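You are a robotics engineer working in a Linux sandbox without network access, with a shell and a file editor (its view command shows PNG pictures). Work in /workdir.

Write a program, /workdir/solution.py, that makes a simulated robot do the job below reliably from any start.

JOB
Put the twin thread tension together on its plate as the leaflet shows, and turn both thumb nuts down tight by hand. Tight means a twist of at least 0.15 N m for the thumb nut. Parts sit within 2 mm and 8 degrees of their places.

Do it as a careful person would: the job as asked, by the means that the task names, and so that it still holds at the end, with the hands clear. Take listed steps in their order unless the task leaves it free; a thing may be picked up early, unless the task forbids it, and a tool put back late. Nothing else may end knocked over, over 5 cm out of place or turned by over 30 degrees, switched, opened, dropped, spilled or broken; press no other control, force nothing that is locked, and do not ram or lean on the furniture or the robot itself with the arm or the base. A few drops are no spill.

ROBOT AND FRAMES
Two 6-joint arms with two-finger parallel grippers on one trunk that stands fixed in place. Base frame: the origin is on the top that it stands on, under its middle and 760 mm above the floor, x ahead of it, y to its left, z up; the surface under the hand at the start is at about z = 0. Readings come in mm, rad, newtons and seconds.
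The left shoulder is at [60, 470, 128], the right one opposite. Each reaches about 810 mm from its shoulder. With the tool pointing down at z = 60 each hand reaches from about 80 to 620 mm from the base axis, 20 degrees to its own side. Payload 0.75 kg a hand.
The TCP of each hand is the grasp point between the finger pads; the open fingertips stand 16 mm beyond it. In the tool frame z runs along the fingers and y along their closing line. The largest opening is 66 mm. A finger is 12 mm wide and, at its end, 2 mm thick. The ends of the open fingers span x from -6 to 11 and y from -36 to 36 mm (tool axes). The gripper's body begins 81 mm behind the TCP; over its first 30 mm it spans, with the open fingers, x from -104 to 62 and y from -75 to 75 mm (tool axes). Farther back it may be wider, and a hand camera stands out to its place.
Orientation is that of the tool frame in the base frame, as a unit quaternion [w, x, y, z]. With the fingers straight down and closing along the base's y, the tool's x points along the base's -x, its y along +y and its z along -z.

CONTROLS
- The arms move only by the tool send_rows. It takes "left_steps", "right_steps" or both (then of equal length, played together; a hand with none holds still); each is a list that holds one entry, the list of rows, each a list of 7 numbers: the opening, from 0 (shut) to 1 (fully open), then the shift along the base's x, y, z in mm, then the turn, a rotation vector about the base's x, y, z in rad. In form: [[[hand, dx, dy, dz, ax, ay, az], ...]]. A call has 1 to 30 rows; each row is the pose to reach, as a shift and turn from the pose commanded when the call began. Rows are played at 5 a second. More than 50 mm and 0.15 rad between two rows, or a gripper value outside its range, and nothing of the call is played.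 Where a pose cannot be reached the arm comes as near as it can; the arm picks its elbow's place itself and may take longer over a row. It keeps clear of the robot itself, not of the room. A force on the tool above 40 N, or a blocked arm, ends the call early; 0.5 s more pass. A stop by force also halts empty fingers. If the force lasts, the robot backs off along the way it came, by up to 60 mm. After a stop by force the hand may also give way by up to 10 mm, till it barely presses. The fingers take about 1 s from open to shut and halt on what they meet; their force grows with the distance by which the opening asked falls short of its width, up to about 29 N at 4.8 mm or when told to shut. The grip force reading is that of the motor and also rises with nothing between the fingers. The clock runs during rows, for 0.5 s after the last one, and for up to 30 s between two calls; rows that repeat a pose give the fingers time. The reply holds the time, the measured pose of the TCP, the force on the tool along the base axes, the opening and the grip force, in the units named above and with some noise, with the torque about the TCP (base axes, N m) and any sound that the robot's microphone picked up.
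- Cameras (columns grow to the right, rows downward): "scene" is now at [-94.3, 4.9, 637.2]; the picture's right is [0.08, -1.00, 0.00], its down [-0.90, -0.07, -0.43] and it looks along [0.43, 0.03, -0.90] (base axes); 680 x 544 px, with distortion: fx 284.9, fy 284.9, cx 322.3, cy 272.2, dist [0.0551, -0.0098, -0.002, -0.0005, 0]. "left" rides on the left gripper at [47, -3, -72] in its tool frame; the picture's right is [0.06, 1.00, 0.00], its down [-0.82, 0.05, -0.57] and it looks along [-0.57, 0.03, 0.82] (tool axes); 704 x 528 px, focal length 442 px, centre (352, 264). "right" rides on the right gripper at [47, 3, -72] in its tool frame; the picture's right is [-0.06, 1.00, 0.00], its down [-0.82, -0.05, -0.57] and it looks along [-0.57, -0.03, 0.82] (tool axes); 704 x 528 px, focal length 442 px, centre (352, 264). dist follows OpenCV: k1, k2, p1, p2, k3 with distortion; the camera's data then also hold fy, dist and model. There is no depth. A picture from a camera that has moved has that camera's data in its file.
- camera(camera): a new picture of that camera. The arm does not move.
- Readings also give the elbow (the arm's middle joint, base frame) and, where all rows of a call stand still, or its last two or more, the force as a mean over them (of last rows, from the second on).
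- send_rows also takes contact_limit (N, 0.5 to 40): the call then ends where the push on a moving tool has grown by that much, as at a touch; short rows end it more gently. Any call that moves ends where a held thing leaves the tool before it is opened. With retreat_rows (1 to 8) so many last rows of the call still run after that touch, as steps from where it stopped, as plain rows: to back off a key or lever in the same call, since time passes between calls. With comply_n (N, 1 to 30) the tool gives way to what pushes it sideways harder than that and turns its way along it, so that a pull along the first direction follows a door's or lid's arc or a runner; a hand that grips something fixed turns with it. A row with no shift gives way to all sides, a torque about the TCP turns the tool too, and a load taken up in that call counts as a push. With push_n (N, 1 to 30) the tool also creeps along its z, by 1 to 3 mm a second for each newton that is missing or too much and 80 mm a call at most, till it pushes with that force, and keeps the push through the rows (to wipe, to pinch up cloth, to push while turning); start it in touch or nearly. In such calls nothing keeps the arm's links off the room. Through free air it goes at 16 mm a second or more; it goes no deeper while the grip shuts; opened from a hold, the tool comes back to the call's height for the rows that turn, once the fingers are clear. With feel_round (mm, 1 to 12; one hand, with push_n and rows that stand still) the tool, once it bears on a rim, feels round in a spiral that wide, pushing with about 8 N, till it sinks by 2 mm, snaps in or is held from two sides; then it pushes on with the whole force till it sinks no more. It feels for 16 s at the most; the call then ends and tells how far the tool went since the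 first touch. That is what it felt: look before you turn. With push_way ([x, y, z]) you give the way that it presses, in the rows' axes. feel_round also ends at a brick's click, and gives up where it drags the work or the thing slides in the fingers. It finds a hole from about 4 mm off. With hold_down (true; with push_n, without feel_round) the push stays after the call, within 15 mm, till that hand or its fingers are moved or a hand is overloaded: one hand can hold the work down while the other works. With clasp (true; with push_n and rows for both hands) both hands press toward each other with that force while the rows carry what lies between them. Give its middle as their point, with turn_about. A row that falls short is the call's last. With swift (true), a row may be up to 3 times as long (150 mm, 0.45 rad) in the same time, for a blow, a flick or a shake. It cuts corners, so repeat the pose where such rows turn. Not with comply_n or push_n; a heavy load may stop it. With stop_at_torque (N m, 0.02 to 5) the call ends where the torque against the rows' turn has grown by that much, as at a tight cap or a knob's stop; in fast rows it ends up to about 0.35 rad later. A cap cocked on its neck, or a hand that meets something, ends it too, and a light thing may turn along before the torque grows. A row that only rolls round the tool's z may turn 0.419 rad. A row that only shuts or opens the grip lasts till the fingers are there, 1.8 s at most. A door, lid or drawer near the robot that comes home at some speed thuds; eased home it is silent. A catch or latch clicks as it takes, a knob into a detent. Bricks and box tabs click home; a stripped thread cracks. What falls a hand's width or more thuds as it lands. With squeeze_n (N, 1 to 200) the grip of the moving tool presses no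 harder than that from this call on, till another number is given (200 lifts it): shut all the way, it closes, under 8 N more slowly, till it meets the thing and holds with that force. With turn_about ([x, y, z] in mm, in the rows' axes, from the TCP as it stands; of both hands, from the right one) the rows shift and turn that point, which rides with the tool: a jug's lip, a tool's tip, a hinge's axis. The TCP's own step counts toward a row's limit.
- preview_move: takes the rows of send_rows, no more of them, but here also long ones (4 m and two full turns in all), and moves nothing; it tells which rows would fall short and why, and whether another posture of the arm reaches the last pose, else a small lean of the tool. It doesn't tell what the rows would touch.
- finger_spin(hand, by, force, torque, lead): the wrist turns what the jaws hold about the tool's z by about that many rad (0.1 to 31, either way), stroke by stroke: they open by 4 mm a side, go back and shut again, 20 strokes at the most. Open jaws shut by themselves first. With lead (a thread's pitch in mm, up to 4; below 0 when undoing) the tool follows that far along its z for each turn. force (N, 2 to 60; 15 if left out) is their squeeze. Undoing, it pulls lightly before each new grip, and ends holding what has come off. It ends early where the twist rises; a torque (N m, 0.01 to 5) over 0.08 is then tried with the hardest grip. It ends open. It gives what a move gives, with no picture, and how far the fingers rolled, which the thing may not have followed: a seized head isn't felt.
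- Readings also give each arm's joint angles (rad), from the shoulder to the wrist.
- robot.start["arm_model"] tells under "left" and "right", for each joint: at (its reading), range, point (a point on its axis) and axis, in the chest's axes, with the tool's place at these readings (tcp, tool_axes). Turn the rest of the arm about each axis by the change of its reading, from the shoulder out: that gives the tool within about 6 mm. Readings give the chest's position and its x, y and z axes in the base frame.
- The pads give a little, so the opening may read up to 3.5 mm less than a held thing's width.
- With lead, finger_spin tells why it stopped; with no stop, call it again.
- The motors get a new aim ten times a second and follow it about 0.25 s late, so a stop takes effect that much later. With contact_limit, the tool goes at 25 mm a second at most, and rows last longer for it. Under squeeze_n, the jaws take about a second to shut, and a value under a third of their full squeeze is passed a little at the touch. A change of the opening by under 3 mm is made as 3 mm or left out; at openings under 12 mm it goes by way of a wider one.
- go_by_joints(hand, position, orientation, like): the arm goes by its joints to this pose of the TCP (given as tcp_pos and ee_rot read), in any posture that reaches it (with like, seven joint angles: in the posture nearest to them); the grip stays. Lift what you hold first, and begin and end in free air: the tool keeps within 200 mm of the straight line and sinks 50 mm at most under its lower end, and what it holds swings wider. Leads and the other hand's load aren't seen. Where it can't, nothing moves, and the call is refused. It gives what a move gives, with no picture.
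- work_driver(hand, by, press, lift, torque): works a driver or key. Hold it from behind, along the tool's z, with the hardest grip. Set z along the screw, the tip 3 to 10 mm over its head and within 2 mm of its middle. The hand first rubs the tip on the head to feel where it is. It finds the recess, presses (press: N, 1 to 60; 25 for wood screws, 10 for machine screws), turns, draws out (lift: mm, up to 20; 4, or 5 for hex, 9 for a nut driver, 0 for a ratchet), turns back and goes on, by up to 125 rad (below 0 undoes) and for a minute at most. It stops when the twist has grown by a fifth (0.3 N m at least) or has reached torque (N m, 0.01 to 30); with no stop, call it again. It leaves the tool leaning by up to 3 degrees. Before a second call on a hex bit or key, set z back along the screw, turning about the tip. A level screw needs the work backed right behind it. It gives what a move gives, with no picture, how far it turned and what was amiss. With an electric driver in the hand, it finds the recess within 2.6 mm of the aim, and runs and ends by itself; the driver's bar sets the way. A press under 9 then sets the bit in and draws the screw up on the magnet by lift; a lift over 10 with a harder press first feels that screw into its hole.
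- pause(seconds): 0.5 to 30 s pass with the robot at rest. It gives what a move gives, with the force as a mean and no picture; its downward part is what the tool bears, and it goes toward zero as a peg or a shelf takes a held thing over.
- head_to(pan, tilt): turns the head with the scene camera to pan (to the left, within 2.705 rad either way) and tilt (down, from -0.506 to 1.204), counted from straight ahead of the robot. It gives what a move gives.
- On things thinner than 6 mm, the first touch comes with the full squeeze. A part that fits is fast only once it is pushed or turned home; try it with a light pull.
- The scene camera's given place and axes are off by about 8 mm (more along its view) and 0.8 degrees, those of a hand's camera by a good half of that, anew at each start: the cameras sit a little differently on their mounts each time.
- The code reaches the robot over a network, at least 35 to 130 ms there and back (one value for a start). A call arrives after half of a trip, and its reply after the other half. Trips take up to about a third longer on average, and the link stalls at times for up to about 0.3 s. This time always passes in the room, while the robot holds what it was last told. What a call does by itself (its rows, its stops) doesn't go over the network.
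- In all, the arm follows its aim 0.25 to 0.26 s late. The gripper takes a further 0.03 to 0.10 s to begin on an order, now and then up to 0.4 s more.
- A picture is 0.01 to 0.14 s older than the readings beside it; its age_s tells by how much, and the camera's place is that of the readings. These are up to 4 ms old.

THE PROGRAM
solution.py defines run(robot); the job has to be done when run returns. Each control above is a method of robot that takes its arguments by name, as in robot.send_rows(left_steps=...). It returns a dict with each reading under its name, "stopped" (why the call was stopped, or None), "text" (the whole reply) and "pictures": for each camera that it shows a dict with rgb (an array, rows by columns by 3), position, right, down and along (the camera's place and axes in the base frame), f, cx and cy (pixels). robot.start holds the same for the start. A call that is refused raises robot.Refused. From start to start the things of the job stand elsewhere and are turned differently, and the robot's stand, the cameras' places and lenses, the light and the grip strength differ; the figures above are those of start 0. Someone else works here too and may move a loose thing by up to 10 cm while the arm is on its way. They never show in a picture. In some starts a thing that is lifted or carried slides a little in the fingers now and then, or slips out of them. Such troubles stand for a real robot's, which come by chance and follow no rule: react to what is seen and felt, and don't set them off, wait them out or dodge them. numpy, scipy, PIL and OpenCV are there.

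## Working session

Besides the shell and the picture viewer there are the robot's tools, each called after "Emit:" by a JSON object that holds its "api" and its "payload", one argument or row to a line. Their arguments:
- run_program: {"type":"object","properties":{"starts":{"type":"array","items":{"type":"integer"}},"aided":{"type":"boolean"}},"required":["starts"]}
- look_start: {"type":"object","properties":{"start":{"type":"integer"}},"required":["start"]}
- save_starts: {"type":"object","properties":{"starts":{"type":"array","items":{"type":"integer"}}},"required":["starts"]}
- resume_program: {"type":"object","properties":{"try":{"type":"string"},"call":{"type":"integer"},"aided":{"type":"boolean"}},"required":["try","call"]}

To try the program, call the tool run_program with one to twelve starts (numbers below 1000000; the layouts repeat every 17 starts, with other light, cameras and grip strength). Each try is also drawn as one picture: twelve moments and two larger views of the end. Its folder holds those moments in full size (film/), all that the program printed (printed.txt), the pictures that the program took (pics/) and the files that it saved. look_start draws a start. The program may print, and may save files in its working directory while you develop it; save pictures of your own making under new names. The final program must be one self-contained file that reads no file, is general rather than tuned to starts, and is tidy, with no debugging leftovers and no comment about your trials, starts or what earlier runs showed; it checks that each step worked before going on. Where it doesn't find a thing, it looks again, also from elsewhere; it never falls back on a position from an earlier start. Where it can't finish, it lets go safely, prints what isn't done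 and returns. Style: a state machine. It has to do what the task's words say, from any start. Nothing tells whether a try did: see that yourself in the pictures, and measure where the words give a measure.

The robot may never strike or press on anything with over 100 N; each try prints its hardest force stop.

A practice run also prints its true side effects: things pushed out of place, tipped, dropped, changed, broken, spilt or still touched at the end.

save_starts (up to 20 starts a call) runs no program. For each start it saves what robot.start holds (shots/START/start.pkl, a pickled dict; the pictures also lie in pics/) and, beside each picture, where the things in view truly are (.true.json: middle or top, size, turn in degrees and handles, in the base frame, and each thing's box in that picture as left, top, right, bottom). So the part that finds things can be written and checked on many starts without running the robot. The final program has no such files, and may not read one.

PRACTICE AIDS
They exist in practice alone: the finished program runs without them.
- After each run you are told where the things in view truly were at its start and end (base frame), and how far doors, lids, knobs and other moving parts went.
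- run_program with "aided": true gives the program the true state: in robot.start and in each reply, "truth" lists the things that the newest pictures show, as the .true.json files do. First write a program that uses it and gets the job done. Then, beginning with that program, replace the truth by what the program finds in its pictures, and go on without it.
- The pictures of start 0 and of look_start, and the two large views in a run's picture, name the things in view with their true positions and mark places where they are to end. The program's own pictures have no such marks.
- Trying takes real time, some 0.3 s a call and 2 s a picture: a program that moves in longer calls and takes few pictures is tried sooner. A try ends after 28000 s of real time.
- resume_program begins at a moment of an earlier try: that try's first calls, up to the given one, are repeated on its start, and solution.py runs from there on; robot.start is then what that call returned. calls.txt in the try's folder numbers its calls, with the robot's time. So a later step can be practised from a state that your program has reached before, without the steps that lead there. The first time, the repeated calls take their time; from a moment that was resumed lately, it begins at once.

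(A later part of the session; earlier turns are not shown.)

View /tmp/a.png

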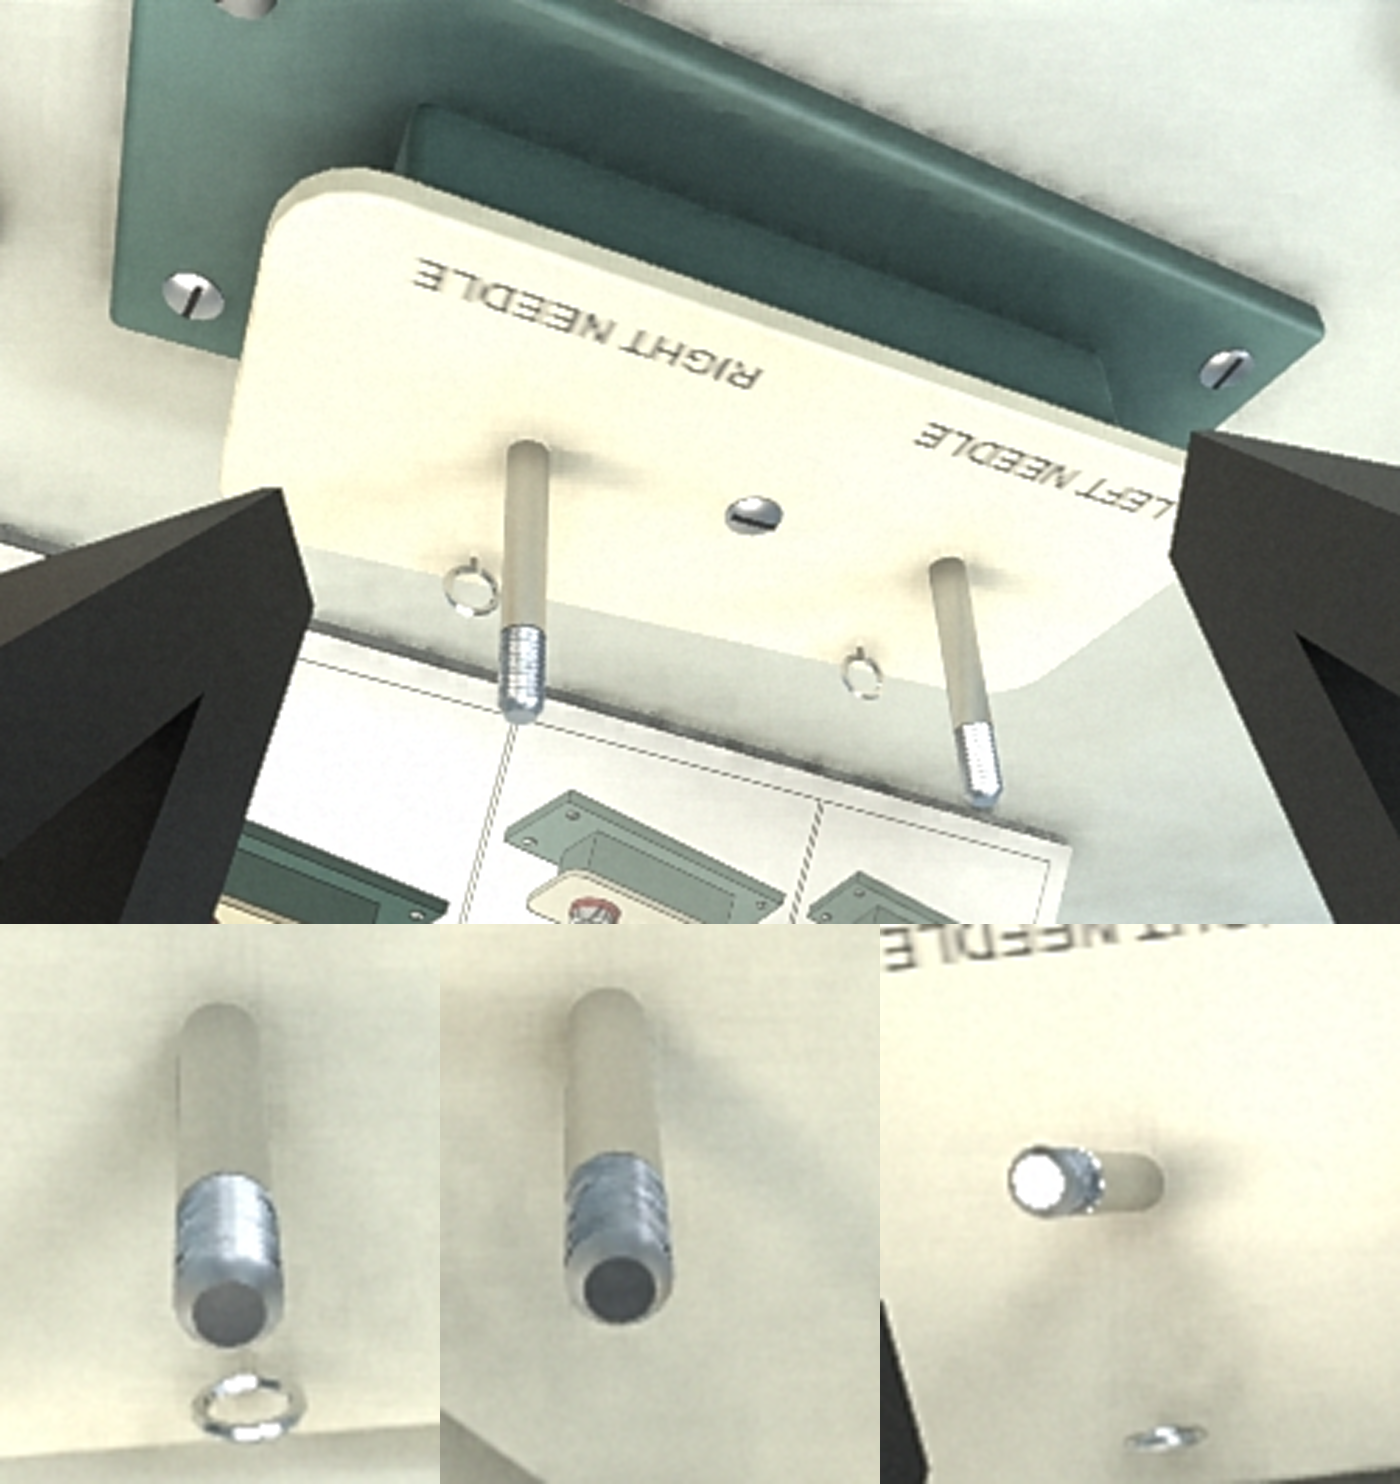

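View /tmp/b.png

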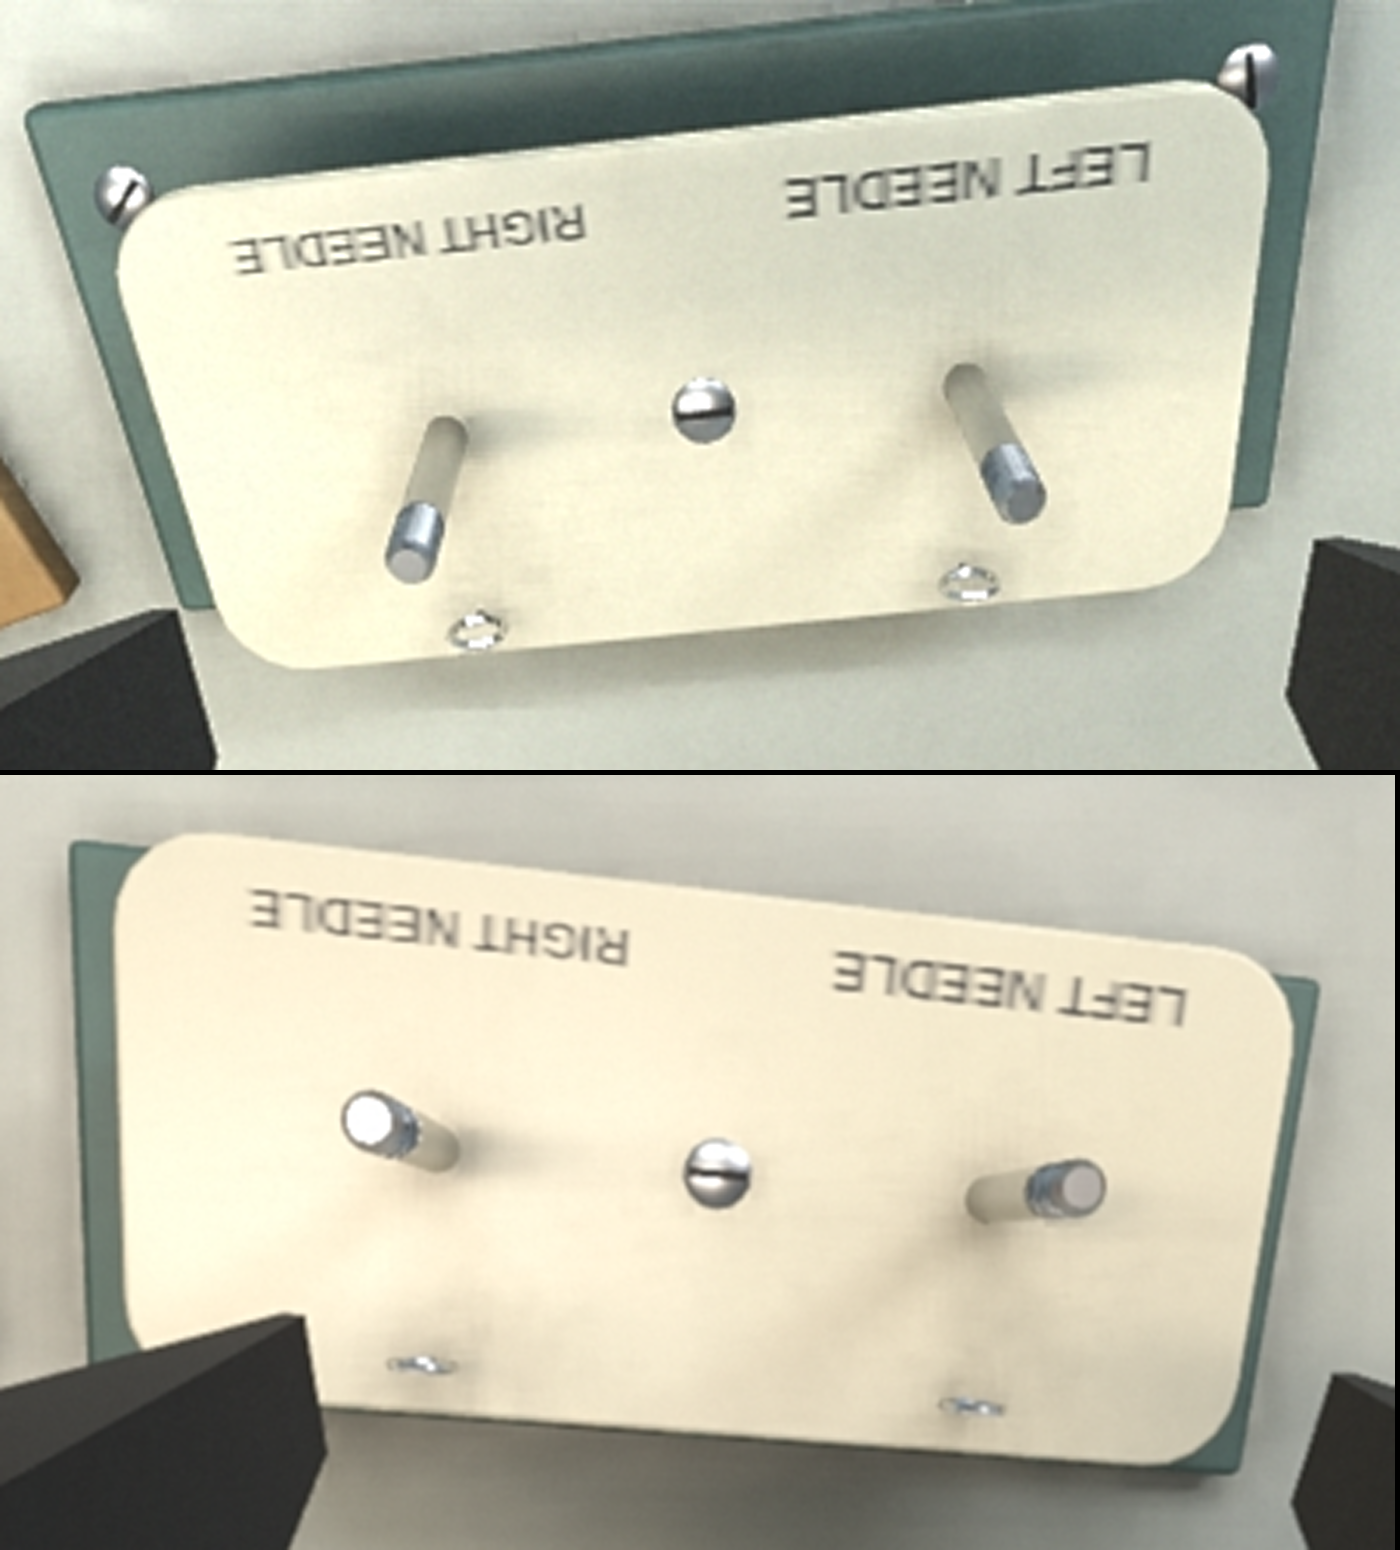

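```bash
cd /workdir; cat > /tmp/ba0.py <<'EOF'
import pickle,sys,cv2,numpy as np
from scipy.optimize import least_squares
from scipy.spatial.transform import Rotation as Rot
np.set_printoptions(precision=2,suppress=True,linewidth=200)
L=pickle.load(open('runs/004_start0/log.pkl','rb'))
P=[d for d in L['pics'] if d['tag']=='plate']
obs={0:(150,0,3.5,dict(sc=(703,411),rt=(411,562),lt=(1021,497),rb=(447,436),lb=(964,384),nr=(27,108),fr=(184,608),fl=(1266,503),snr=(123,194),snl=(1250,74))),
15:(100,775,3.1,dict(sc=(718,1173),rt=(370,1118),lt=(1078,1188),rb=(436,1149),lb=(989,1200),nr=(71,843),nl=(1318,983),fl=(1240,1472))),
11:(100,0,2.8,dict(sc=(754,515),rt=(521,712),lt=(984,798),rb=(528,452),lb=(947,568),fr=(112,322),nl=(1324,325),sfr=(193,295),snl=(1227,368)))}
def model(g):
    s,zt,zp,a,b,zb,sa,sb,sx=g
    return dict(sc=(0,0,zp+1),rt=(sx,-s,zt),lt=(sx,s,zt),rb=(sx,-s,zp),lb=(sx,s,zp),nr=(-a,-b,zb),nl=(-a,b,zb),fr=(a,-b,zb),fl=(a,b,zb),snr=(-sa,-sb,zb+2),snl=(-sa,sb,zb+2),sfr=(sa,-sb,zb+2))
def res(x):
    g=x[:9]; M=model(g); Rp=Rot.from_rotvec([0,0,x[11]]).as_matrix(); tp=np.r_[x[9:11],0]
    r=[(g[5]-5)/0.5]
    for k,(i,(ox,oy,s,pts)) in enumerate(obs.items()):
        c=P[i]['pic']; e=x[12+6*k:18+6*k]
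        R=Rot.from_rotvec(e[3:]).as_matrix()@np.array([c['right'],c['down'],c['along']]).T; t=c['position']+e[:3]
        for n,(u,v) in pts.items():
            X=R.T@(Rp@np.array(M[n])+tp-t)
            r+=[c['f']*X[0]/X[2]+c['cx']-(u/s+ox),c['f']*X[1]/X[2]+c['cy']-(v-oy)/s]
        r+=list(e[:3]/10)+list(e[3:]/0.07)
    return np.array(r)
x0=np.r_[35,85,40,40,90,5,30,80,0,237,27,0,np.zeros(18)]
o=least_squares(res,x0); print(o.x[:12]); print(o.x[12:].reshape(3,6)*[1,1,1,57.3,57.3,57.3]); print(o.fun)
EOF
python3 /tmp/ba0.py
```

```text
[ 36.79  89.89  46.45  40.6   97.2    5.    27.97  85.72   0.42 230.3   29.02   0.02]
[[-1.69  2.53  1.06  1.15 -1.4  -0.85]
 [ 3.54 -5.16 -5.23  3.55 -0.96  2.41]
 [-1.85  2.63  4.33  1.87  0.15  0.44]]
[-0.    0.33 -0.67 -0.46 -0.55  0.3   0.86  0.23 -0.26 -0.13 -0.24 -0.52  0.41  0.09 -0.13 -0.03 -0.27  0.2   0.38  0.03  0.39 -0.17  0.25  0.11  0.29 -0.35 -0.21 -0.13 -0.36 -0.3   0.55  0.81 -0.54
  0.23  0.26 -0.99  0.08  0.49 -0.12  0.26 -0.38 -0.56  0.53  0.35 -0.52 -0.52  0.88 -0.24  0.6   0.05  0.95 -0.04 -0.48  0.34 -0.17  0.18  0.31 -0.62 -0.35  0.21 -0.36  0.33  0.82 -0.44  0.24 -0.02
 -0.93 -0.19  0.26  0.43  0.47  0.04  0.11]
```

```bash
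cd /workdir; cat > dev/p1_geom.py <<'EOF'
import math

import cv2
import numpy as np
from scipy.spatial.transform import Rotation

X, Y, Z = np.eye(3)


def unit(v):
    return v / np.maximum(np.linalg.norm(v, axis=-1, keepdims=True), 1e-9)


def turn(vector):
    return cv2.Rodrigues(np.asarray(vector, float))[0]


def turn_of(matrix):
    return Rotation.from_matrix(matrix).as_rotvec()


def turn_onto(a, b):
    """The least rotation that takes direction a to direction b."""
    a, b = unit(a), unit(b)
    axis = np.cross(a, b)
    return turn(unit(axis) * math.atan2(np.linalg.norm(axis), a @ b))


def frame(position=(0, 0, 0), axes=None):
    pose = np.eye(4)
    pose[:3, 3] = position
    if axes is not None:
        pose[:3, :3] = axes
    return pose


def inverse(pose):
    return frame(-pose[:3, :3].T @ pose[:3, 3], pose[:3, :3].T)


def carry(pose, points):
    return np.asarray(points, float) @ pose[:3, :3].T + pose[:3, 3]


def swing(axes, pivot):
    """The motion that turns by these axes about a point."""
    return frame(pivot - axes @ pivot, axes)


def wrap(angle, period=2 * math.pi):
    return (angle + period / 2) % period - period / 2
EOF
cat > dev/p2_edges.py <<'EOF'


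# ---------------------------------------------------------------- outlines
# An outline is an array with a row for each edge point: place (3), tangent (3, anticlockwise as
# the eye sees it), the radius of the rounding, and the tint (3) by which inside exceeds outside.

def edge_points(points, tangents, tint, radius=0.0):
    rows = np.zeros((len(points), 10))
    rows[:, :3], rows[:, 3:6], rows[:, 6], rows[:, 7:] = points, tangents, radius, tint
    return rows


def edge_line(a, b, tint, radius=0.0, step=2.0):
    a, b = np.array(a, float), np.array(b, float)
    count = max(1, int(np.linalg.norm(b - a) / step))
    share = (np.arange(count) + 0.5) / count
    return edge_points(a + share[:, None] * (b - a), unit(b - a), tint, radius)


def edge_circle(centre, radius, tint, count=48):
    angle = np.arange(count) * 2 * math.pi / count
    out = np.stack([np.cos(angle), np.sin(angle), 0 * angle], axis=1)
    return edge_points(centre + radius * out, np.cross(Z, out), tint)


def faces_eye(rows, eye, slope=0.0):
    """How squarely the wall under each level edge point faces the eye."""
    wall = unit(np.cross(rows[:, 3:6], Z) + slope * Z)
    return np.sum(wall * unit(eye - rows[:, :3]), axis=1)


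def edge_cone(foot, low, high, height, eye, tint, count=48):
    """The silhouette of an upright cone or cylinder with the radii low and high."""
    foot, slope = np.array(foot, float), (low - high) / height
    bottom = edge_circle(foot, low, tint, count)
    top = edge_circle(foot + height * Z, high, tint, count)
    rows = [bottom[faces_eye(bottom, eye, slope) > 0.02], top[faces_eye(top, eye, slope) < -0.02]]
    reach = eye - foot
    graze = (low - slope * reach[2]) / max(math.hypot(reach[0], reach[1]), 1e-6)
    if abs(graze) < 0.97 and height > 6:
        for side in (1, -1):
            angle = math.atan2(reach[1], reach[0]) + side * math.acos(graze)
            out = np.array([math.cos(angle), math.sin(angle), 0])
            ends = [foot + low * out, foot + high * out + height * Z]
            rows.append(edge_line(*ends[::side], tint, step=1.5))
    return np.vstack(rows)


def edge_slab(half, corner, bottom, top, eye, tint, bevel=0.0, step=2.5):
    """The silhouette of a level slab with rounded corners."""
    a, b = half[0] - corner, half[1] - corner
    hubs = np.array([[a, b, 0], [-a, b, 0], [-a, -b, 0], [a, -b, 0]])
    arc = edge_circle(np.zeros(3), corner - bevel, tint, 4 * max(1, round(corner / 1.6)))
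    rows = []
    for k, quarter in enumerate(np.split(arc, 4)):
        quarter[:, :3] += hubs[k]
        out = (corner - bevel) * (turn(Z * k * math.pi / 2) @ Y)
        rows += [quarter, edge_line(hubs[k] + out, hubs[(k + 1) % 4] + out, tint, step=step)]
    rows = np.vstack(rows)
    rows[:, 2], rows[:, 6] = top - bevel, bevel
    rows[faces_eye(rows, eye) > 0, 2] = bottom + bevel
    return rows


def at_height(points, eye, height):
    """Where the lines of sight through these points cross a level plane."""
    share = (height - eye[2]) / (points[:, 2] - eye[2])
    return eye + share[:, None] * (points - eye)


def behind_post(points, eye, foot, radius, height):
    """Which points an upright cylinder hides."""
    hidden = np.zeros(len(points), bool)
    for level in foot[2] + np.linspace(0, height, 2 + int(height / 3)):
        near = np.linalg.norm(at_height(points, eye, level)[:, :2] - foot[:2], axis=1) < radius
        hidden |= near & (points[:, 2] < level + 0.5)
    return hidden


# ---------------------------------------------------------------- fitting outlines to pictures

class Shot:
    """A picture from a hand camera, in which the poses of known outlines are measured."""

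    def __init__(self, picture):
        self.rgb = picture['rgb'].astype(np.float32)
        self.f = picture['f']
        self.centre = np.array([picture['cx'], picture['cy']]) - 0.5
        axes = np.array([picture['right'], picture['down'], picture['along']], float).T
        self.read = frame(picture['position'], turn(turn_of(axes)))
        self.blocked = np.zeros(self.rgb.shape[:2], np.uint8)
        self.gain = 200 / max(np.percentile(self.rgb[::4, ::4, 1], 85), 40)

    def pixels(self, points):
        return self.f * points[..., :2] / np.maximum(points[..., 2:], 1) + self.centre

    def rays(self, pixels):
        flat = (np.asarray(pixels, float) - self.centre) / self.f
        return unit(np.concatenate([flat, np.ones_like(flat[..., :1])], axis=-1))

    def block(self, points, margin=5):
        """Leaves out the region that the hull of these points covers."""
        hull = cv2.convexHull(np.clip(self.pixels(points), -4000, 4000).astype(np.int32))
        cv2.fillConvexPoly(self.blocked, hull, 1)
        cv2.polylines(self.blocked, [hull], True, 1, 2 * margin)

    def clear(self, pixels, border=3):
        height, width = self.blocked.shape
        u, v = np.round(pixels[..., 0]).astype(int), np.round(pixels[..., 1]).astype(int)
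        inside = (u >= border) & (u < width - border) & (v >= border) & (v < height - border)
        return inside & (self.blocked[np.clip(v, 0, height - 1), np.clip(u, 0, width - 1)] == 0)

    def colours(self, pixels):
        grid = np.asarray(pixels, np.float32).reshape(len(pixels), -1, 2)
        found = cv2.remap(self.rgb, grid, None, cv2.INTER_LINEAR, borderMode=cv2.BORDER_REPLICATE)
        return found.reshape(np.shape(pixels)[:-1] + (3,))

    def lay(self, outline, pose):
        """An outline's points in the camera's frame, their pixels, outward normals and tints."""
        rows = outline(inverse(pose)[:3, 3])
        points = carry(pose, rows[:, :3])
        out = unit(np.cross(points, rows[:, 3:6] @ pose[:3, :3].T))
        points = points + rows[:, 6:7] * out
        return points, self.pixels(points), unit(out[:, :2]), rows[:, 7:]

    def steps(self, pixels, normals, tints, reach):
        """The offset and strength of the best edge along each normal; no tint means any."""
        along = np.arange(-reach - 1.5, reach + 1.6, 0.5)
        line = pixels[:, None] + along[:, None] * normals[:, None]
        across = normals[:, None, ::-1] * (1.2, -1.2)
        profile = sum(self.colours(line + k * across) for k in (-1, 0, 1)) * self.gain / 3
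        drop = profile[:, :-4] - profile[:, 4:]
        strength = np.where(tints.any(axis=1)[:, None], np.einsum('nsc,nc->ns', drop, tints),
                            np.linalg.norm(drop, axis=2) / 1.7)
        before, here, after = strength[:, :-2], strength[:, 1:-1], strength[:, 2:]
        peaks = (here >= before) & (here > after) & self.clear(line[:, 3:-3])
        liking = np.sqrt(np.maximum(here, 0)) * peaks * np.exp(-0.7 * (along[3:-3] / reach) ** 2)
        best = np.arange(len(pixels)), liking.argmax(axis=1)
        bend = np.minimum(before[best] - 2 * here[best] + after[best], -1e-6)
        offset = along[3:-3][best[1]] + np.clip(0.25 * (before[best] - after[best]) / bend, -0.3, 0.3)
        return offset, np.where(liking[best] > 0, here[best], 0)

    def fit(self, outline, pose, slack, pivot=None, reaches=(10, 6, 4, 2.5, 2), start=None):
        """Fits an outline that is expected at pose, give or take slack (mm, rad about pivot).

        Returns the pose and the share and number of the edge points in view that bear it out."""
        pivot = pose[:3, 3] if pivot is None else pivot
        stiffness = np.diag(np.repeat(slack, 3) ** -2.0)
        expected, pose = pose, pose if start is None else start
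        for reach in reaches:
            points, pixels, normals, tints = self.lay(outline, pose)
            seen = self.clear(pixels)
            if seen.sum() < 8:
                return pose, 0.0, 0
            points, pixels, normals = points[seen], pixels[seen], normals[seen]
            offset, strength = self.steps(pixels, normals, tints[seen], reach)
            trust = np.clip((strength - FAINT_EDGE) / 25, 0, 1)
            flat = (pixels - self.centre) / self.f
            pull = np.column_stack([normals, -np.sum(normals * flat, axis=1)]) * self.f / points[:, 2:]
            slope = np.hstack([pull, np.cross(points - pivot, pull)])
            gone = pose @ inverse(expected)
            gone = np.concatenate([carry(gone, pivot) - pivot, turn_of(gone[:3, :3])])
            step = np.zeros(6)
            for scale in np.geomspace(reach, max(reach / 4, 0.7), 5):
                weight = trust / (1 + ((offset - slope @ step) / scale) ** 2) ** 2
                step = np.linalg.solve(slope.T * weight @ slope + stiffness,
                                       slope.T * weight @ offset - stiffness @ gone)
            pose = frame(step[:3]) @ swing(turn(step[3:]), pivot) @ pose
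        agreeing = (np.abs(offset - slope @ step) < 1.2) & (strength > FAINT_EDGE + 2)
        return pose, agreeing.mean(), int(agreeing.sum())

    def search(self, outline, poses, reach, keep=3):
        """Slides the outline at each pose over the picture; returns the best matching poses."""
        small = cv2.GaussianBlur(cv2.resize(self.rgb, None, fx=0.25, fy=0.25,
                                            interpolation=cv2.INTER_AREA), (0, 0), 0.8)
        slopes = np.stack([cv2.Sobel(small, -1, 1, 0), cv2.Sobel(small, -1, 0, 1)], axis=2)
        slopes[self.blocked[2::4, 2::4] > 0] = 0
        span = int(reach / 4)
        slopes = np.pad(slopes * self.gain / 8, ((2 * span, 2 * span),) * 2 + ((0, 0),) * 2)
        found = []
        for pose in poses:
            points, pixels, normals, tints = self.lay(outline, pose)
            score = np.zeros((2 * span + 1,) * 2, np.float32)
            cells = np.round((pixels - 1.5) / 4).astype(int) + span
            for (u, v), normal, tint in zip(cells, normals, tints):
                patch = slopes[max(v, 0):v + 2 * span + 1, max(u, 0):u + 2 * span + 1]
                if min(u, v) < 0 or patch.shape[:2] != score.shape:
                    continue
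                wanted = np.outer(-normal, tint if tint.any() else (0.33,) * 3).astype(np.float32)
                match = patch.reshape(score.shape + (6,)) @ wanted.ravel()
                match = match if tint.any() else np.abs(match)
                score += match / (np.abs(match) + 8)
            v, u = np.unravel_index(score.argmax(), score.shape)
            middle = np.median(pixels, axis=0)
            moved = turn_onto(self.rays(middle), self.rays(middle + 4 * (np.array([u, v]) - span)))
            found.append((score.max(), frame(axes=moved) @ pose))
        return [pose for _, pose in sorted(found, key=lambda item: -item[0])[:keep]]
EOF
cat > dev/p3_models.py <<'EOF'

FAINT_EDGE = 3.0
CREAM, GREEN, DARK, STEEL = (0.9, 0.3, -0.5), (-0.7, -0.2, 0.0), (-0.33, -0.33, -0.33), (-0.9, -0.3, 0.6)
G = dict(top=45.5, thick=3.0, ha=35.0, hb=75.0, corner=12.0, ba=40.0, bb=95.0, bh=6.0, bevel=1.5,
         sy=36.0, sx=0.0, sr=3.0, tr=2.9, thread=76.0, tip=88.0, tipr=2.0, cham=1.5, scr=4.0, scz=0.5)


def plate_outline(eye, G=G, stacks=(0, 0), tips=True):
    top = G['top']
    face = edge_slab((G['ha'], G['hb']), G['corner'], top - G['thick'], top, eye, CREAM)
    below = np.abs(at_height(face[:, :3], eye, G['bh'])[:, :2])
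    face = face[(face[:, 2] > top - 1) | (below < (G['ba'] - 2, G['bb'] - 2)).all(axis=1)]
    base = edge_slab((G['ba'], G['bb']), G['bevel'] + 0.01, 0, G['bh'], eye, GREEN, G['bevel'], 3.5)
    base = base[(np.abs(at_height(base[:, :3], eye, top)[:, :2]) > (G['ha'] + 2, G['hb'] + 2)).any(axis=1)]
    rows = [face, base, edge_circle((0, 0, top + G['scz']), G['scr'], STEEL, 20)]
    for side in (1, -1):
        foot = np.array([G['sx'], side * G['sy'], top])
        shank = edge_cone(foot, G['sr'], G['sr'], G['thread'] - top, eye, DARK, 16)
        rows.append(shank[shank[:, 2] < G['thread'] - 1])
        if tips:
            foot[2] = G['thread']
            rows.append(edge_cone(foot, G['tr'], G['tr'], G['tip'] - G['cham'] - G['thread'], eye, STEEL, 24))
    return np.vstack(rows)
EOF
cat > dev/viz.py <<'EOF'
import numpy as np, cv2
def overlay(shot, items, s=2, crop=None):
    im=cv2.resize(np.clip(shot.rgb,0,255).astype(np.uint8),None,fx=s,fy=s,interpolation=cv2.INTER_CUBIC)
    for outline,pose in items:
        pts,px,n,t=shot.lay(outline,pose)
        if len(px)==0: continue
        off,st=shot.steps(px,n,t,2.5); ok=shot.clear(px)
        for p,o,a,k in zip(px,off,st,ok):
            if np.abs(p).max()>3000: continue
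            c=(0,0,255) if not k else ((0,200,0) if abs(o)<1.2 and a>5 else (255,0,0))
            cv2.circle(im,tuple(np.round(((p+0.5)*s-0.5)*16).astype(int)),int(16*max(1,s*0.6)),c,-1,cv2.LINE_AA,4)
    if crop: im=im[int(crop[1]*s):int(crop[3]*s),int(crop[0]*s):int(crop[2]*s)]
    return np.ascontiguousarray(im)
EOF
cat > /tmp/t1.py <<'EOF'
import pickle,sys,time
sys.path.insert(0,'dev'); from plot import *; from viz import *
for f in ('p1_geom','p2_edges','p3_models'): exec(open(f'dev/{f}.py').read())
np.set_printoptions(precision=2,suppress=True,linewidth=200)
L=pickle.load(open('runs/004_start0/log.pkl','rb'))
P=[d for d in L['pics'] if d['tag']=='plate']
W=frame((230.3,29,0),turn(Z*0.02))
ims=[];out=[]
for i,d in enumerate(P):
    s=Shot(d['pic']); t=time.time()
    dark=(s.rgb.max(axis=2)<62)&(np.ptp(s.rgb,axis=2)<14); dark=cv2.morphologyEx(dark.astype(np.uint8),cv2.MORPH_OPEN,np.ones((5,5))); s.blocked=cv2.dilate(dark,np.ones((15,15)))
    T0=inverse(s.read)@W
    c=s.search(plate_outline,[T0@frame((0,0,dz),turn(Z*a)) for a in (-0.07,0,0.07) for dz in (-8,0,8)],70)
    r=[s.fit(plate_outline,T0,(15,0.08),np.array([0,0,86.]),reaches=(14,10,7,5,4,2.5,2),start=k) for k in c]
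    T,sh,n=max(r,key=lambda r:r[2])
    E=W@inverse(T)@inverse(s.read)
    tcp=np.array(d[d['cam']+'_tcp_pos'])
    print(i,d['cam'],round(sh,2),n,carry(E,tcp)-tcp,np.degrees(turn_of(E[:3,:3])),round(time.time()-t,2))
    ims.append(overlay(s,[(plate_outline,T)],1)); out.append((d,T,s.blocked))
pickle.dump(out,open('/tmp/plate_fits.pkl','wb'))
grid([ims[k][:380] for k in (0,4,6,10,11,17)],'/tmp/a.png',2)
EOF
python3 /tmp/t1.py
```

```text
0 right 0.75 322 [ 0.07  2.76 -4.56] [ 1.31 -1.82 -0.58] 0.28
1 right 0.79 246 [-1.58  3.17 -4.21] [ 1.21 -3.39 -0.63] 0.26
2 right 0.69 239 [ 0.3   5.79 -6.62] [-0.93 -0.91 -1.08] 0.25
3 right 0.7 194 [ 0.87  2.99 -4.08] [ 1.42 -3.36 -0.02] 0.26
4 right 0.74 198 [ 1.11  2.88 -4.11] [ 1.42 -3.35 -0.03] 0.26
5 right 0.72 184 [-0.15  3.66 -1.58] [ 2.17 -3.24 -0.25] 0.26
6 right 0.65 220 [ 1.83  5.69 -2.5 ] [ 2.03 -2.1  -0.59] 0.25
7 right 0.69 256 [ 1.9   6.23 -4.6 ] [ 1.34 -1.71 -0.6 ] 0.27
8 right 0.8 255 [-0.41  9.27  2.73] [-0.23 -1.97 -0.74] 0.26
9 right 0.83 250 [ 0.09 11.6   0.6 ] [-1.09 -1.59 -0.81] 0.25
10 right 0.68 238 [0.89 5.28 1.39] [ 0.57 -1.66 -0.35] 0.26
11 right 0.77 304 [-0.15  5.72 -0.26] [ 2.25 -0.74  0.71] 0.27
12 right 0.76 223 [-1.27  2.5  -2.78] [ 1.07 -2.73 -1.  ] 0.25
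13 left 0.75 296 [ 8.63 -0.7  -8.97] [ 2.72 -1.28  3.  ] 0.28
14 left 0.8 234 [ 6.3  -0.11 -8.57] [ 2.7  -3.01  3.2 ] 0.26
15 left 0.66 240 [ 2.95  1.21 -3.34] [ 2.45 -1.77  2.45] 0.26
16 left 0.71 183 [ 7.2   1.07 -7.04] [ 2.09 -1.89  2.49] 0.26
17 left 0.68 162 [ 7.22  0.93 -7.2 ] [ 2.05 -1.85  2.39] 0.26
18 left 0.56 133 [ 4.23  0.09 -6.09] [ 1.74 -2.9   2.35] 0.25
19 left 0.7 156 [ 3.15  1.4  -5.73] [ 1.23 -2.53  2.35] 0.25
20 left 0.68 253 [ 4.81 -0.28 -9.14] [ 2.19 -1.64  3.05] 0.27
21 left 0.81 268 [ 2.29  0.72 -2.  ] [ 3.41 -1.6   3.26] 0.25
22 left 0.71 250 [ 3.34 -2.45 -1.75] [ 4.58 -1.9   3.31] 0.26
23 left 0.66 205 [ 3.59 -1.37 -4.59] [ 4.34 -0.95  2.68] 0.26
24 left 0.76 291 [ 9.58 -3.5  -7.64] [ 1.19 -1.89  2.95] 0.27
25 left 0.69 223 [ 8.6   0.79 -8.16] [ 2.91 -1.97  3.91] 0.25
```

View /tmp/a.png

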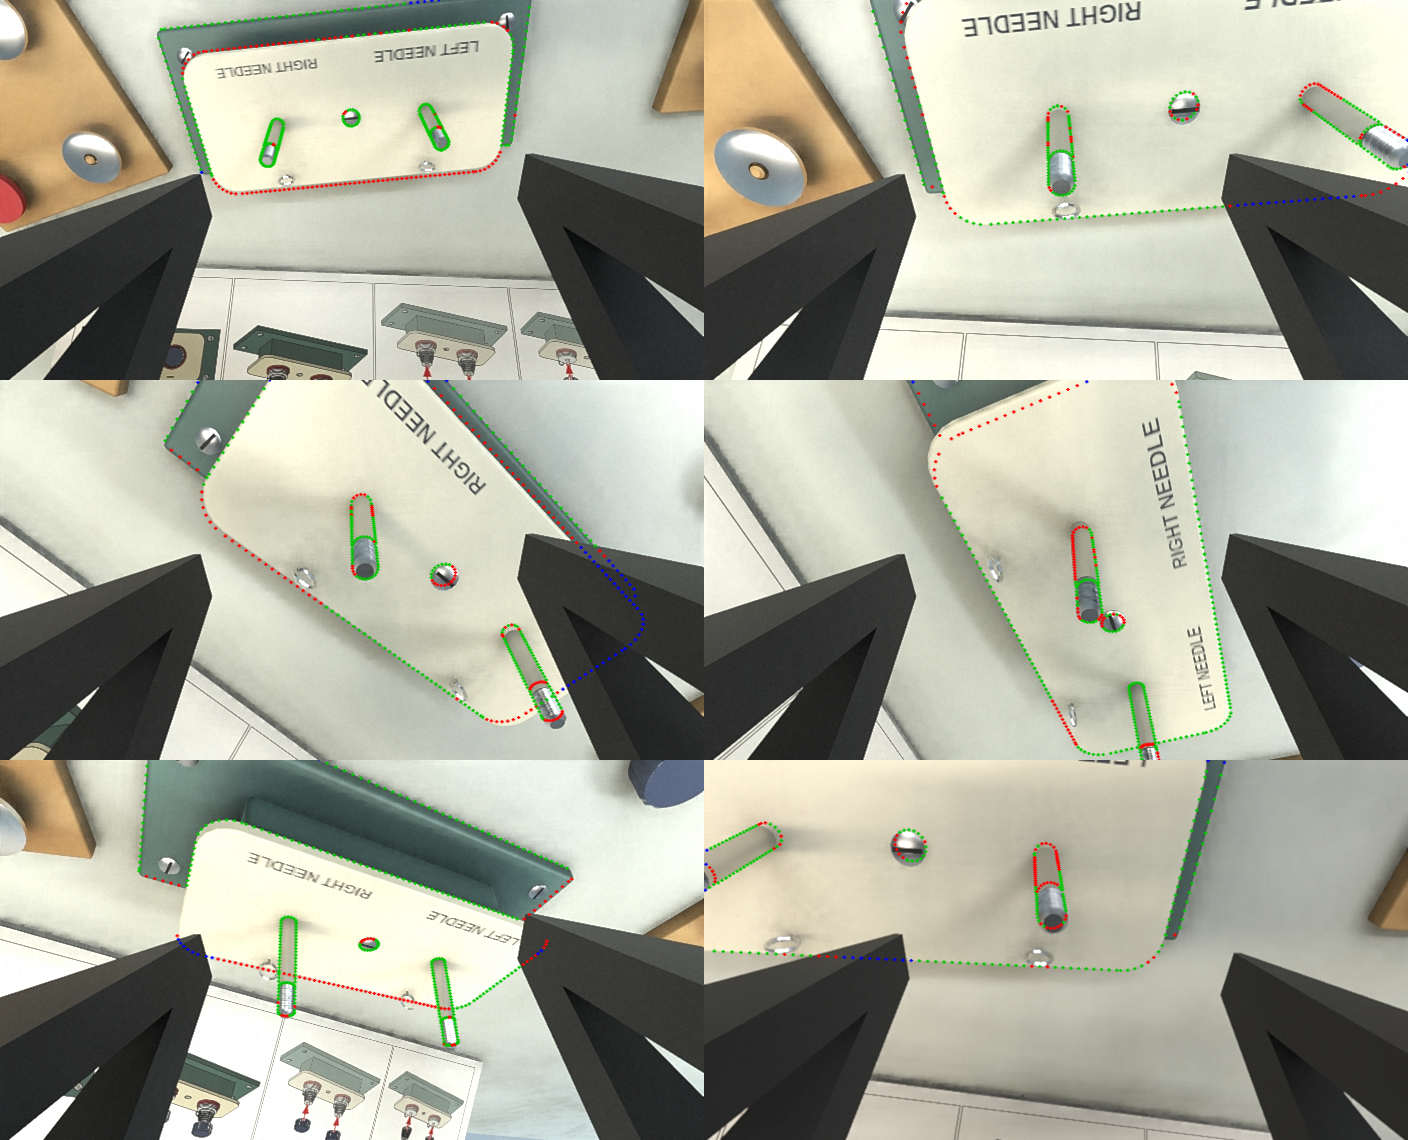

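```bash
cd /workdir; cat > dev/calib.py <<'EOF'
from scipy.spatial import cKDTree
def calibrate(views, outline, G, free, iters=8, reaches=(5,4,3,3,2.5,2,2,2), slack=(15,0.08), gprior=3.0):
    """views: list of [shot, pose, kwargs]; outline(eye,G,**kw)"""
    G=dict(G)
    for it in range(iters):
        reach=reaches[min(it,len(reaches)-1)]
        H=np.eye(len(free))/gprior**2; b=np.zeros(len(free)); tot=0; ss=0; ng=0
        for v in views:
            s,T,kw=v[:3]
            o=lambda e:outline(e,G,**kw)
            T,_,_=s.fit(o,T,slack,reaches=(reach,reach)); v[1]=T
            pts,px,n,t=s.lay(o,T); ok=s.clear(px); pts,px,n,t=pts[ok],px[ok],n[ok],t[ok]
            off,st=s.steps(px,n,t,reach)
            w=np.clip((st-3)/25,0,1)/(1+(off/max(reach/2.5,0.7))**2)**2
            flat=(px-s.centre)/s.f
            pull=np.column_stack([n,-np.sum(n*flat,axis=1)])*s.f/pts[:,2:]
            Jp=np.hstack([pull,np.cross(pts-T[:3,3],pull)])
            Jg=np.zeros((len(px),len(free)))
            for k,name in enumerate(free):
                G2=dict(G); h=0.02; G2[name]+=h
                _,p2,n2,_=s.lay(lambda e:outline(e,G2,**kw),T)
                d,j=cKDTree(np.c_[p2,3*n2]).query(np.c_[px,3*n])
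                Jg[:,k]=np.where(d<8,np.clip(np.sum(unit(n2[j]+n)*(p2[j]-px),axis=1)/h,-12,12),0)
            A=Jp.T*w@Jp+np.diag(np.repeat(slack,3)**-2.); B=Jp.T*w@Jg
            H+=Jg.T*w@Jg-B.T@np.linalg.solve(A,B); b+=Jg.T*w@off-B.T@np.linalg.solve(A,Jp.T*w@off)
            g=(abs(off)<1.2)&(st>5); tot+=len(off); ng+=g.sum(); ss+=(off[g]**2).sum()
        d=np.linalg.solve(H,b)
        for k,name in enumerate(free): G[name]+=d[k]
        print(it,round(ng/tot,3),round((ss/ng)**.5,3),{k:round(float(G[k]),2) for k in free})
    print('sd',dict(zip(free,np.round(np.sqrt(np.diag(np.linalg.inv(H)))*0.5,3).tolist())))
    return G
EOF
cat > /tmp/t2.py <<'EOF'
import pickle,sys,time
sys.path.insert(0,'dev'); from plot import *; from viz import *
for f in ('p1_geom','p2_edges','p3_models','calib'): exec(open(f'dev/{f}.py').read())
V=[]
for d,T,bl in pickle.load(open('/tmp/plate_fits.pkl','rb')):
    s=Shot(d['pic']); s.blocked=bl; V.append([s,T,{},d])
G=calibrate(V,plate_outline,G,[k for k in G if k not in ('sy','tipr','cham','top')],iters=14,reaches=(9,9,8,7,6,5,4,3,3,2.5,2))
pickle.dump([(v[3],v[1],v[0].blocked) for v in V],open('/tmp/plate_fits2.pkl','wb'))
grid([overlay(V[k][0],[(lambda e:plate_outline(e,G),V[k][1])],1)[:380] for k in (0,4,6,10,11,17)],'/tmp/a.png',2)
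EOF
time python3 /tmp/t2.py
```

```text
0 0.684 0.571 {'thick': 4.18, 'ha': 33.91, 'hb': 74.75, 'corner': 12.2, 'ba': 39.82, 'bb': 94.56, 'bh': 8.46, 'bevel': 2.33, 'sx': 0.21, 'sr': 2.92, 'tr': 2.93, 'thread': 75.9, 'tip': 87.87, 'scr': 4.31, 'scz': 1.01}
1 0.912 0.357 {'thick': 4.35, 'ha': 33.79, 'hb': 74.84, 'corner': 12.2, 'ba': 39.75, 'bb': 94.68, 'bh': 8.06, 'bevel': 1.68, 'sx': 0.2, 'sr': 2.91, 'tr': 2.93, 'thread': 76.14, 'tip': 88.32, 'scr': 4.41, 'scz': 1.03}
2 0.925 0.308 {'thick': 4.36, 'ha': 33.8, 'hb': 74.86, 'corner': 12.23, 'ba': 39.77, 'bb': 94.74, 'bh': 7.98, 'bevel': 1.66, 'sx': 0.21, 'sr': 2.92, 'tr': 2.93, 'thread': 76.18, 'tip': 88.44, 'scr': 4.45, 'scz': 0.95}
3 0.93 0.309 {'thick': 4.35, 'ha': 33.79, 'hb': 74.86, 'corner': 12.25, 'ba': 39.77, 'bb': 94.74, 'bh': 7.96, 'bevel': 1.64, 'sx': 0.21, 'sr': 2.92, 'tr': 2.94, 'thread': 76.17, 'tip': 88.44, 'scr': 4.47, 'scz': 0.85}
4 0.934 0.308 {'thick': 4.34, 'ha': 33.79, 'hb': 74.86, 'corner': 12.26, 'ba': 39.76, 'bb': 94.73, 'bh': 7.93, 'bevel': 1.58, 'sx': 0.21, 'sr': 2.92, 'tr': 2.94, 'thread': 76.17, 'tip': 88.42, 'scr': 4.49, 'scz': 0.79}
5 0.939 0.307 {'thick': 4.35, 'ha': 33.79, 'hb': 74.86, 'corner': 12.27, 'ba': 39.74, 'bb': 94.71, 'bh': 7.9, 'bevel': 1.5, 'sx': 0.21, 'sr': 2.92, 'tr': 2.95, 'thread': 76.16, 'tip': 88.37, 'scr': 4.5, 'scz': 0.74}
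6 0.943 0.308 {'thick': 4.35, 'ha': 33.79, 'hb': 74.85, 'corner': 12.28, 'ba': 39.72, 'bb': 94.7, 'bh': 7.89, 'bevel': 1.44, 'sx': 0.21, 'sr': 2.92, 'tr': 2.95, 'thread': 76.16, 'tip': 88.34, 'scr': 4.5, 'scz': 0.72}
7 0.945 0.308 {'thick': 4.35, 'ha': 33.79, 'hb': 74.85, 'corner': 12.29, 'ba': 39.71, 'bb': 94.68, 'bh': 7.88, 'bevel': 1.37, 'sx': 0.21, 'sr': 2.93, 'tr': 2.96, 'thread': 76.17, 'tip': 88.3, 'scr': 4.51, 'scz': 0.72}
8 0.944 0.306 {'thick': 4.35, 'ha': 33.79, 'hb': 74.85, 'corner': 12.29, 'ba': 39.7, 'bb': 94.67, 'bh': 7.89, 'bevel': 1.36, 'sx': 0.21, 'sr': 2.93, 'tr': 2.96, 'thread': 76.17, 'tip': 88.29, 'scr': 4.51, 'scz': 0.72}
9 0.945 0.307 {'thick': 4.34, 'ha': 33.79, 'hb': 74.85, 'corner': 12.3, 'ba': 39.69, 'bb': 94.66, 'bh': 7.9, 'bevel': 1.32, 'sx': 0.21, 'sr': 2.93, 'tr': 2.96, 'thread': 76.18, 'tip': 88.28, 'scr': 4.51, 'scz': 0.72}
10 0.945 0.307 {'thick': 4.33, 'ha': 33.8, 'hb': 74.85, 'corner': 12.3, 'ba': 39.69, 'bb': 94.64, 'bh': 7.93, 'bevel': 1.29, 'sx': 0.21, 'sr': 2.93, 'tr': 2.96, 'thread': 76.19, 'tip': 88.26, 'scr': 4.51, 'scz': 0.74}
11 0.945 0.308 {'thick': 4.31, 'ha': 33.8, 'hb': 74.85, 'corner': 12.3, 'ba': 39.68, 'bb': 94.63, 'bh': 7.95, 'bevel': 1.27, 'sx': 0.2, 'sr': 2.93, 'tr': 2.96, 'thread': 76.2, 'tip': 88.26, 'scr': 4.51, 'scz': 0.74}
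12 0.946 0.309 {'thick': 4.3, 'ha': 33.8, 'hb': 74.85, 'corner': 12.3, 'ba': 39.68, 'bb': 94.62, 'bh': 7.97, 'bevel': 1.25, 'sx': 0.2, 'sr': 2.93, 'tr': 2.96, 'thread': 76.21, 'tip': 88.26, 'scr': 4.51, 'scz': 0.75}
13 0.946 0.309 {'thick': 4.3, 'ha': 33.8, 'hb': 74.85, 'corner': 12.3, 'ba': 39.68, 'bb': 94.62, 'bh': 7.97, 'bevel': 1.25, 'sx': 0.2, 'sr': 2.93, 'tr': 2.96, 'thread': 76.21, 'tip': 88.25, 'scr': 4.51, 'scz': 0.75}
sd {'thick': 0.069, 'ha': 0.013, 'hb': 0.022, 'corner': 0.042, 'ba': 0.03, 'bb': 0.053, 'bh': 0.118, 'bevel': 0.136, 'sx': 0.013, 'sr': 0.005, 'tr': 0.005, 'thread': 0.046, 'tip': 0.052, 'scr': 0.011, 'scz': 0.041}
real	0m12.751s
user	0m12.682s
sys	0m0.264s
```

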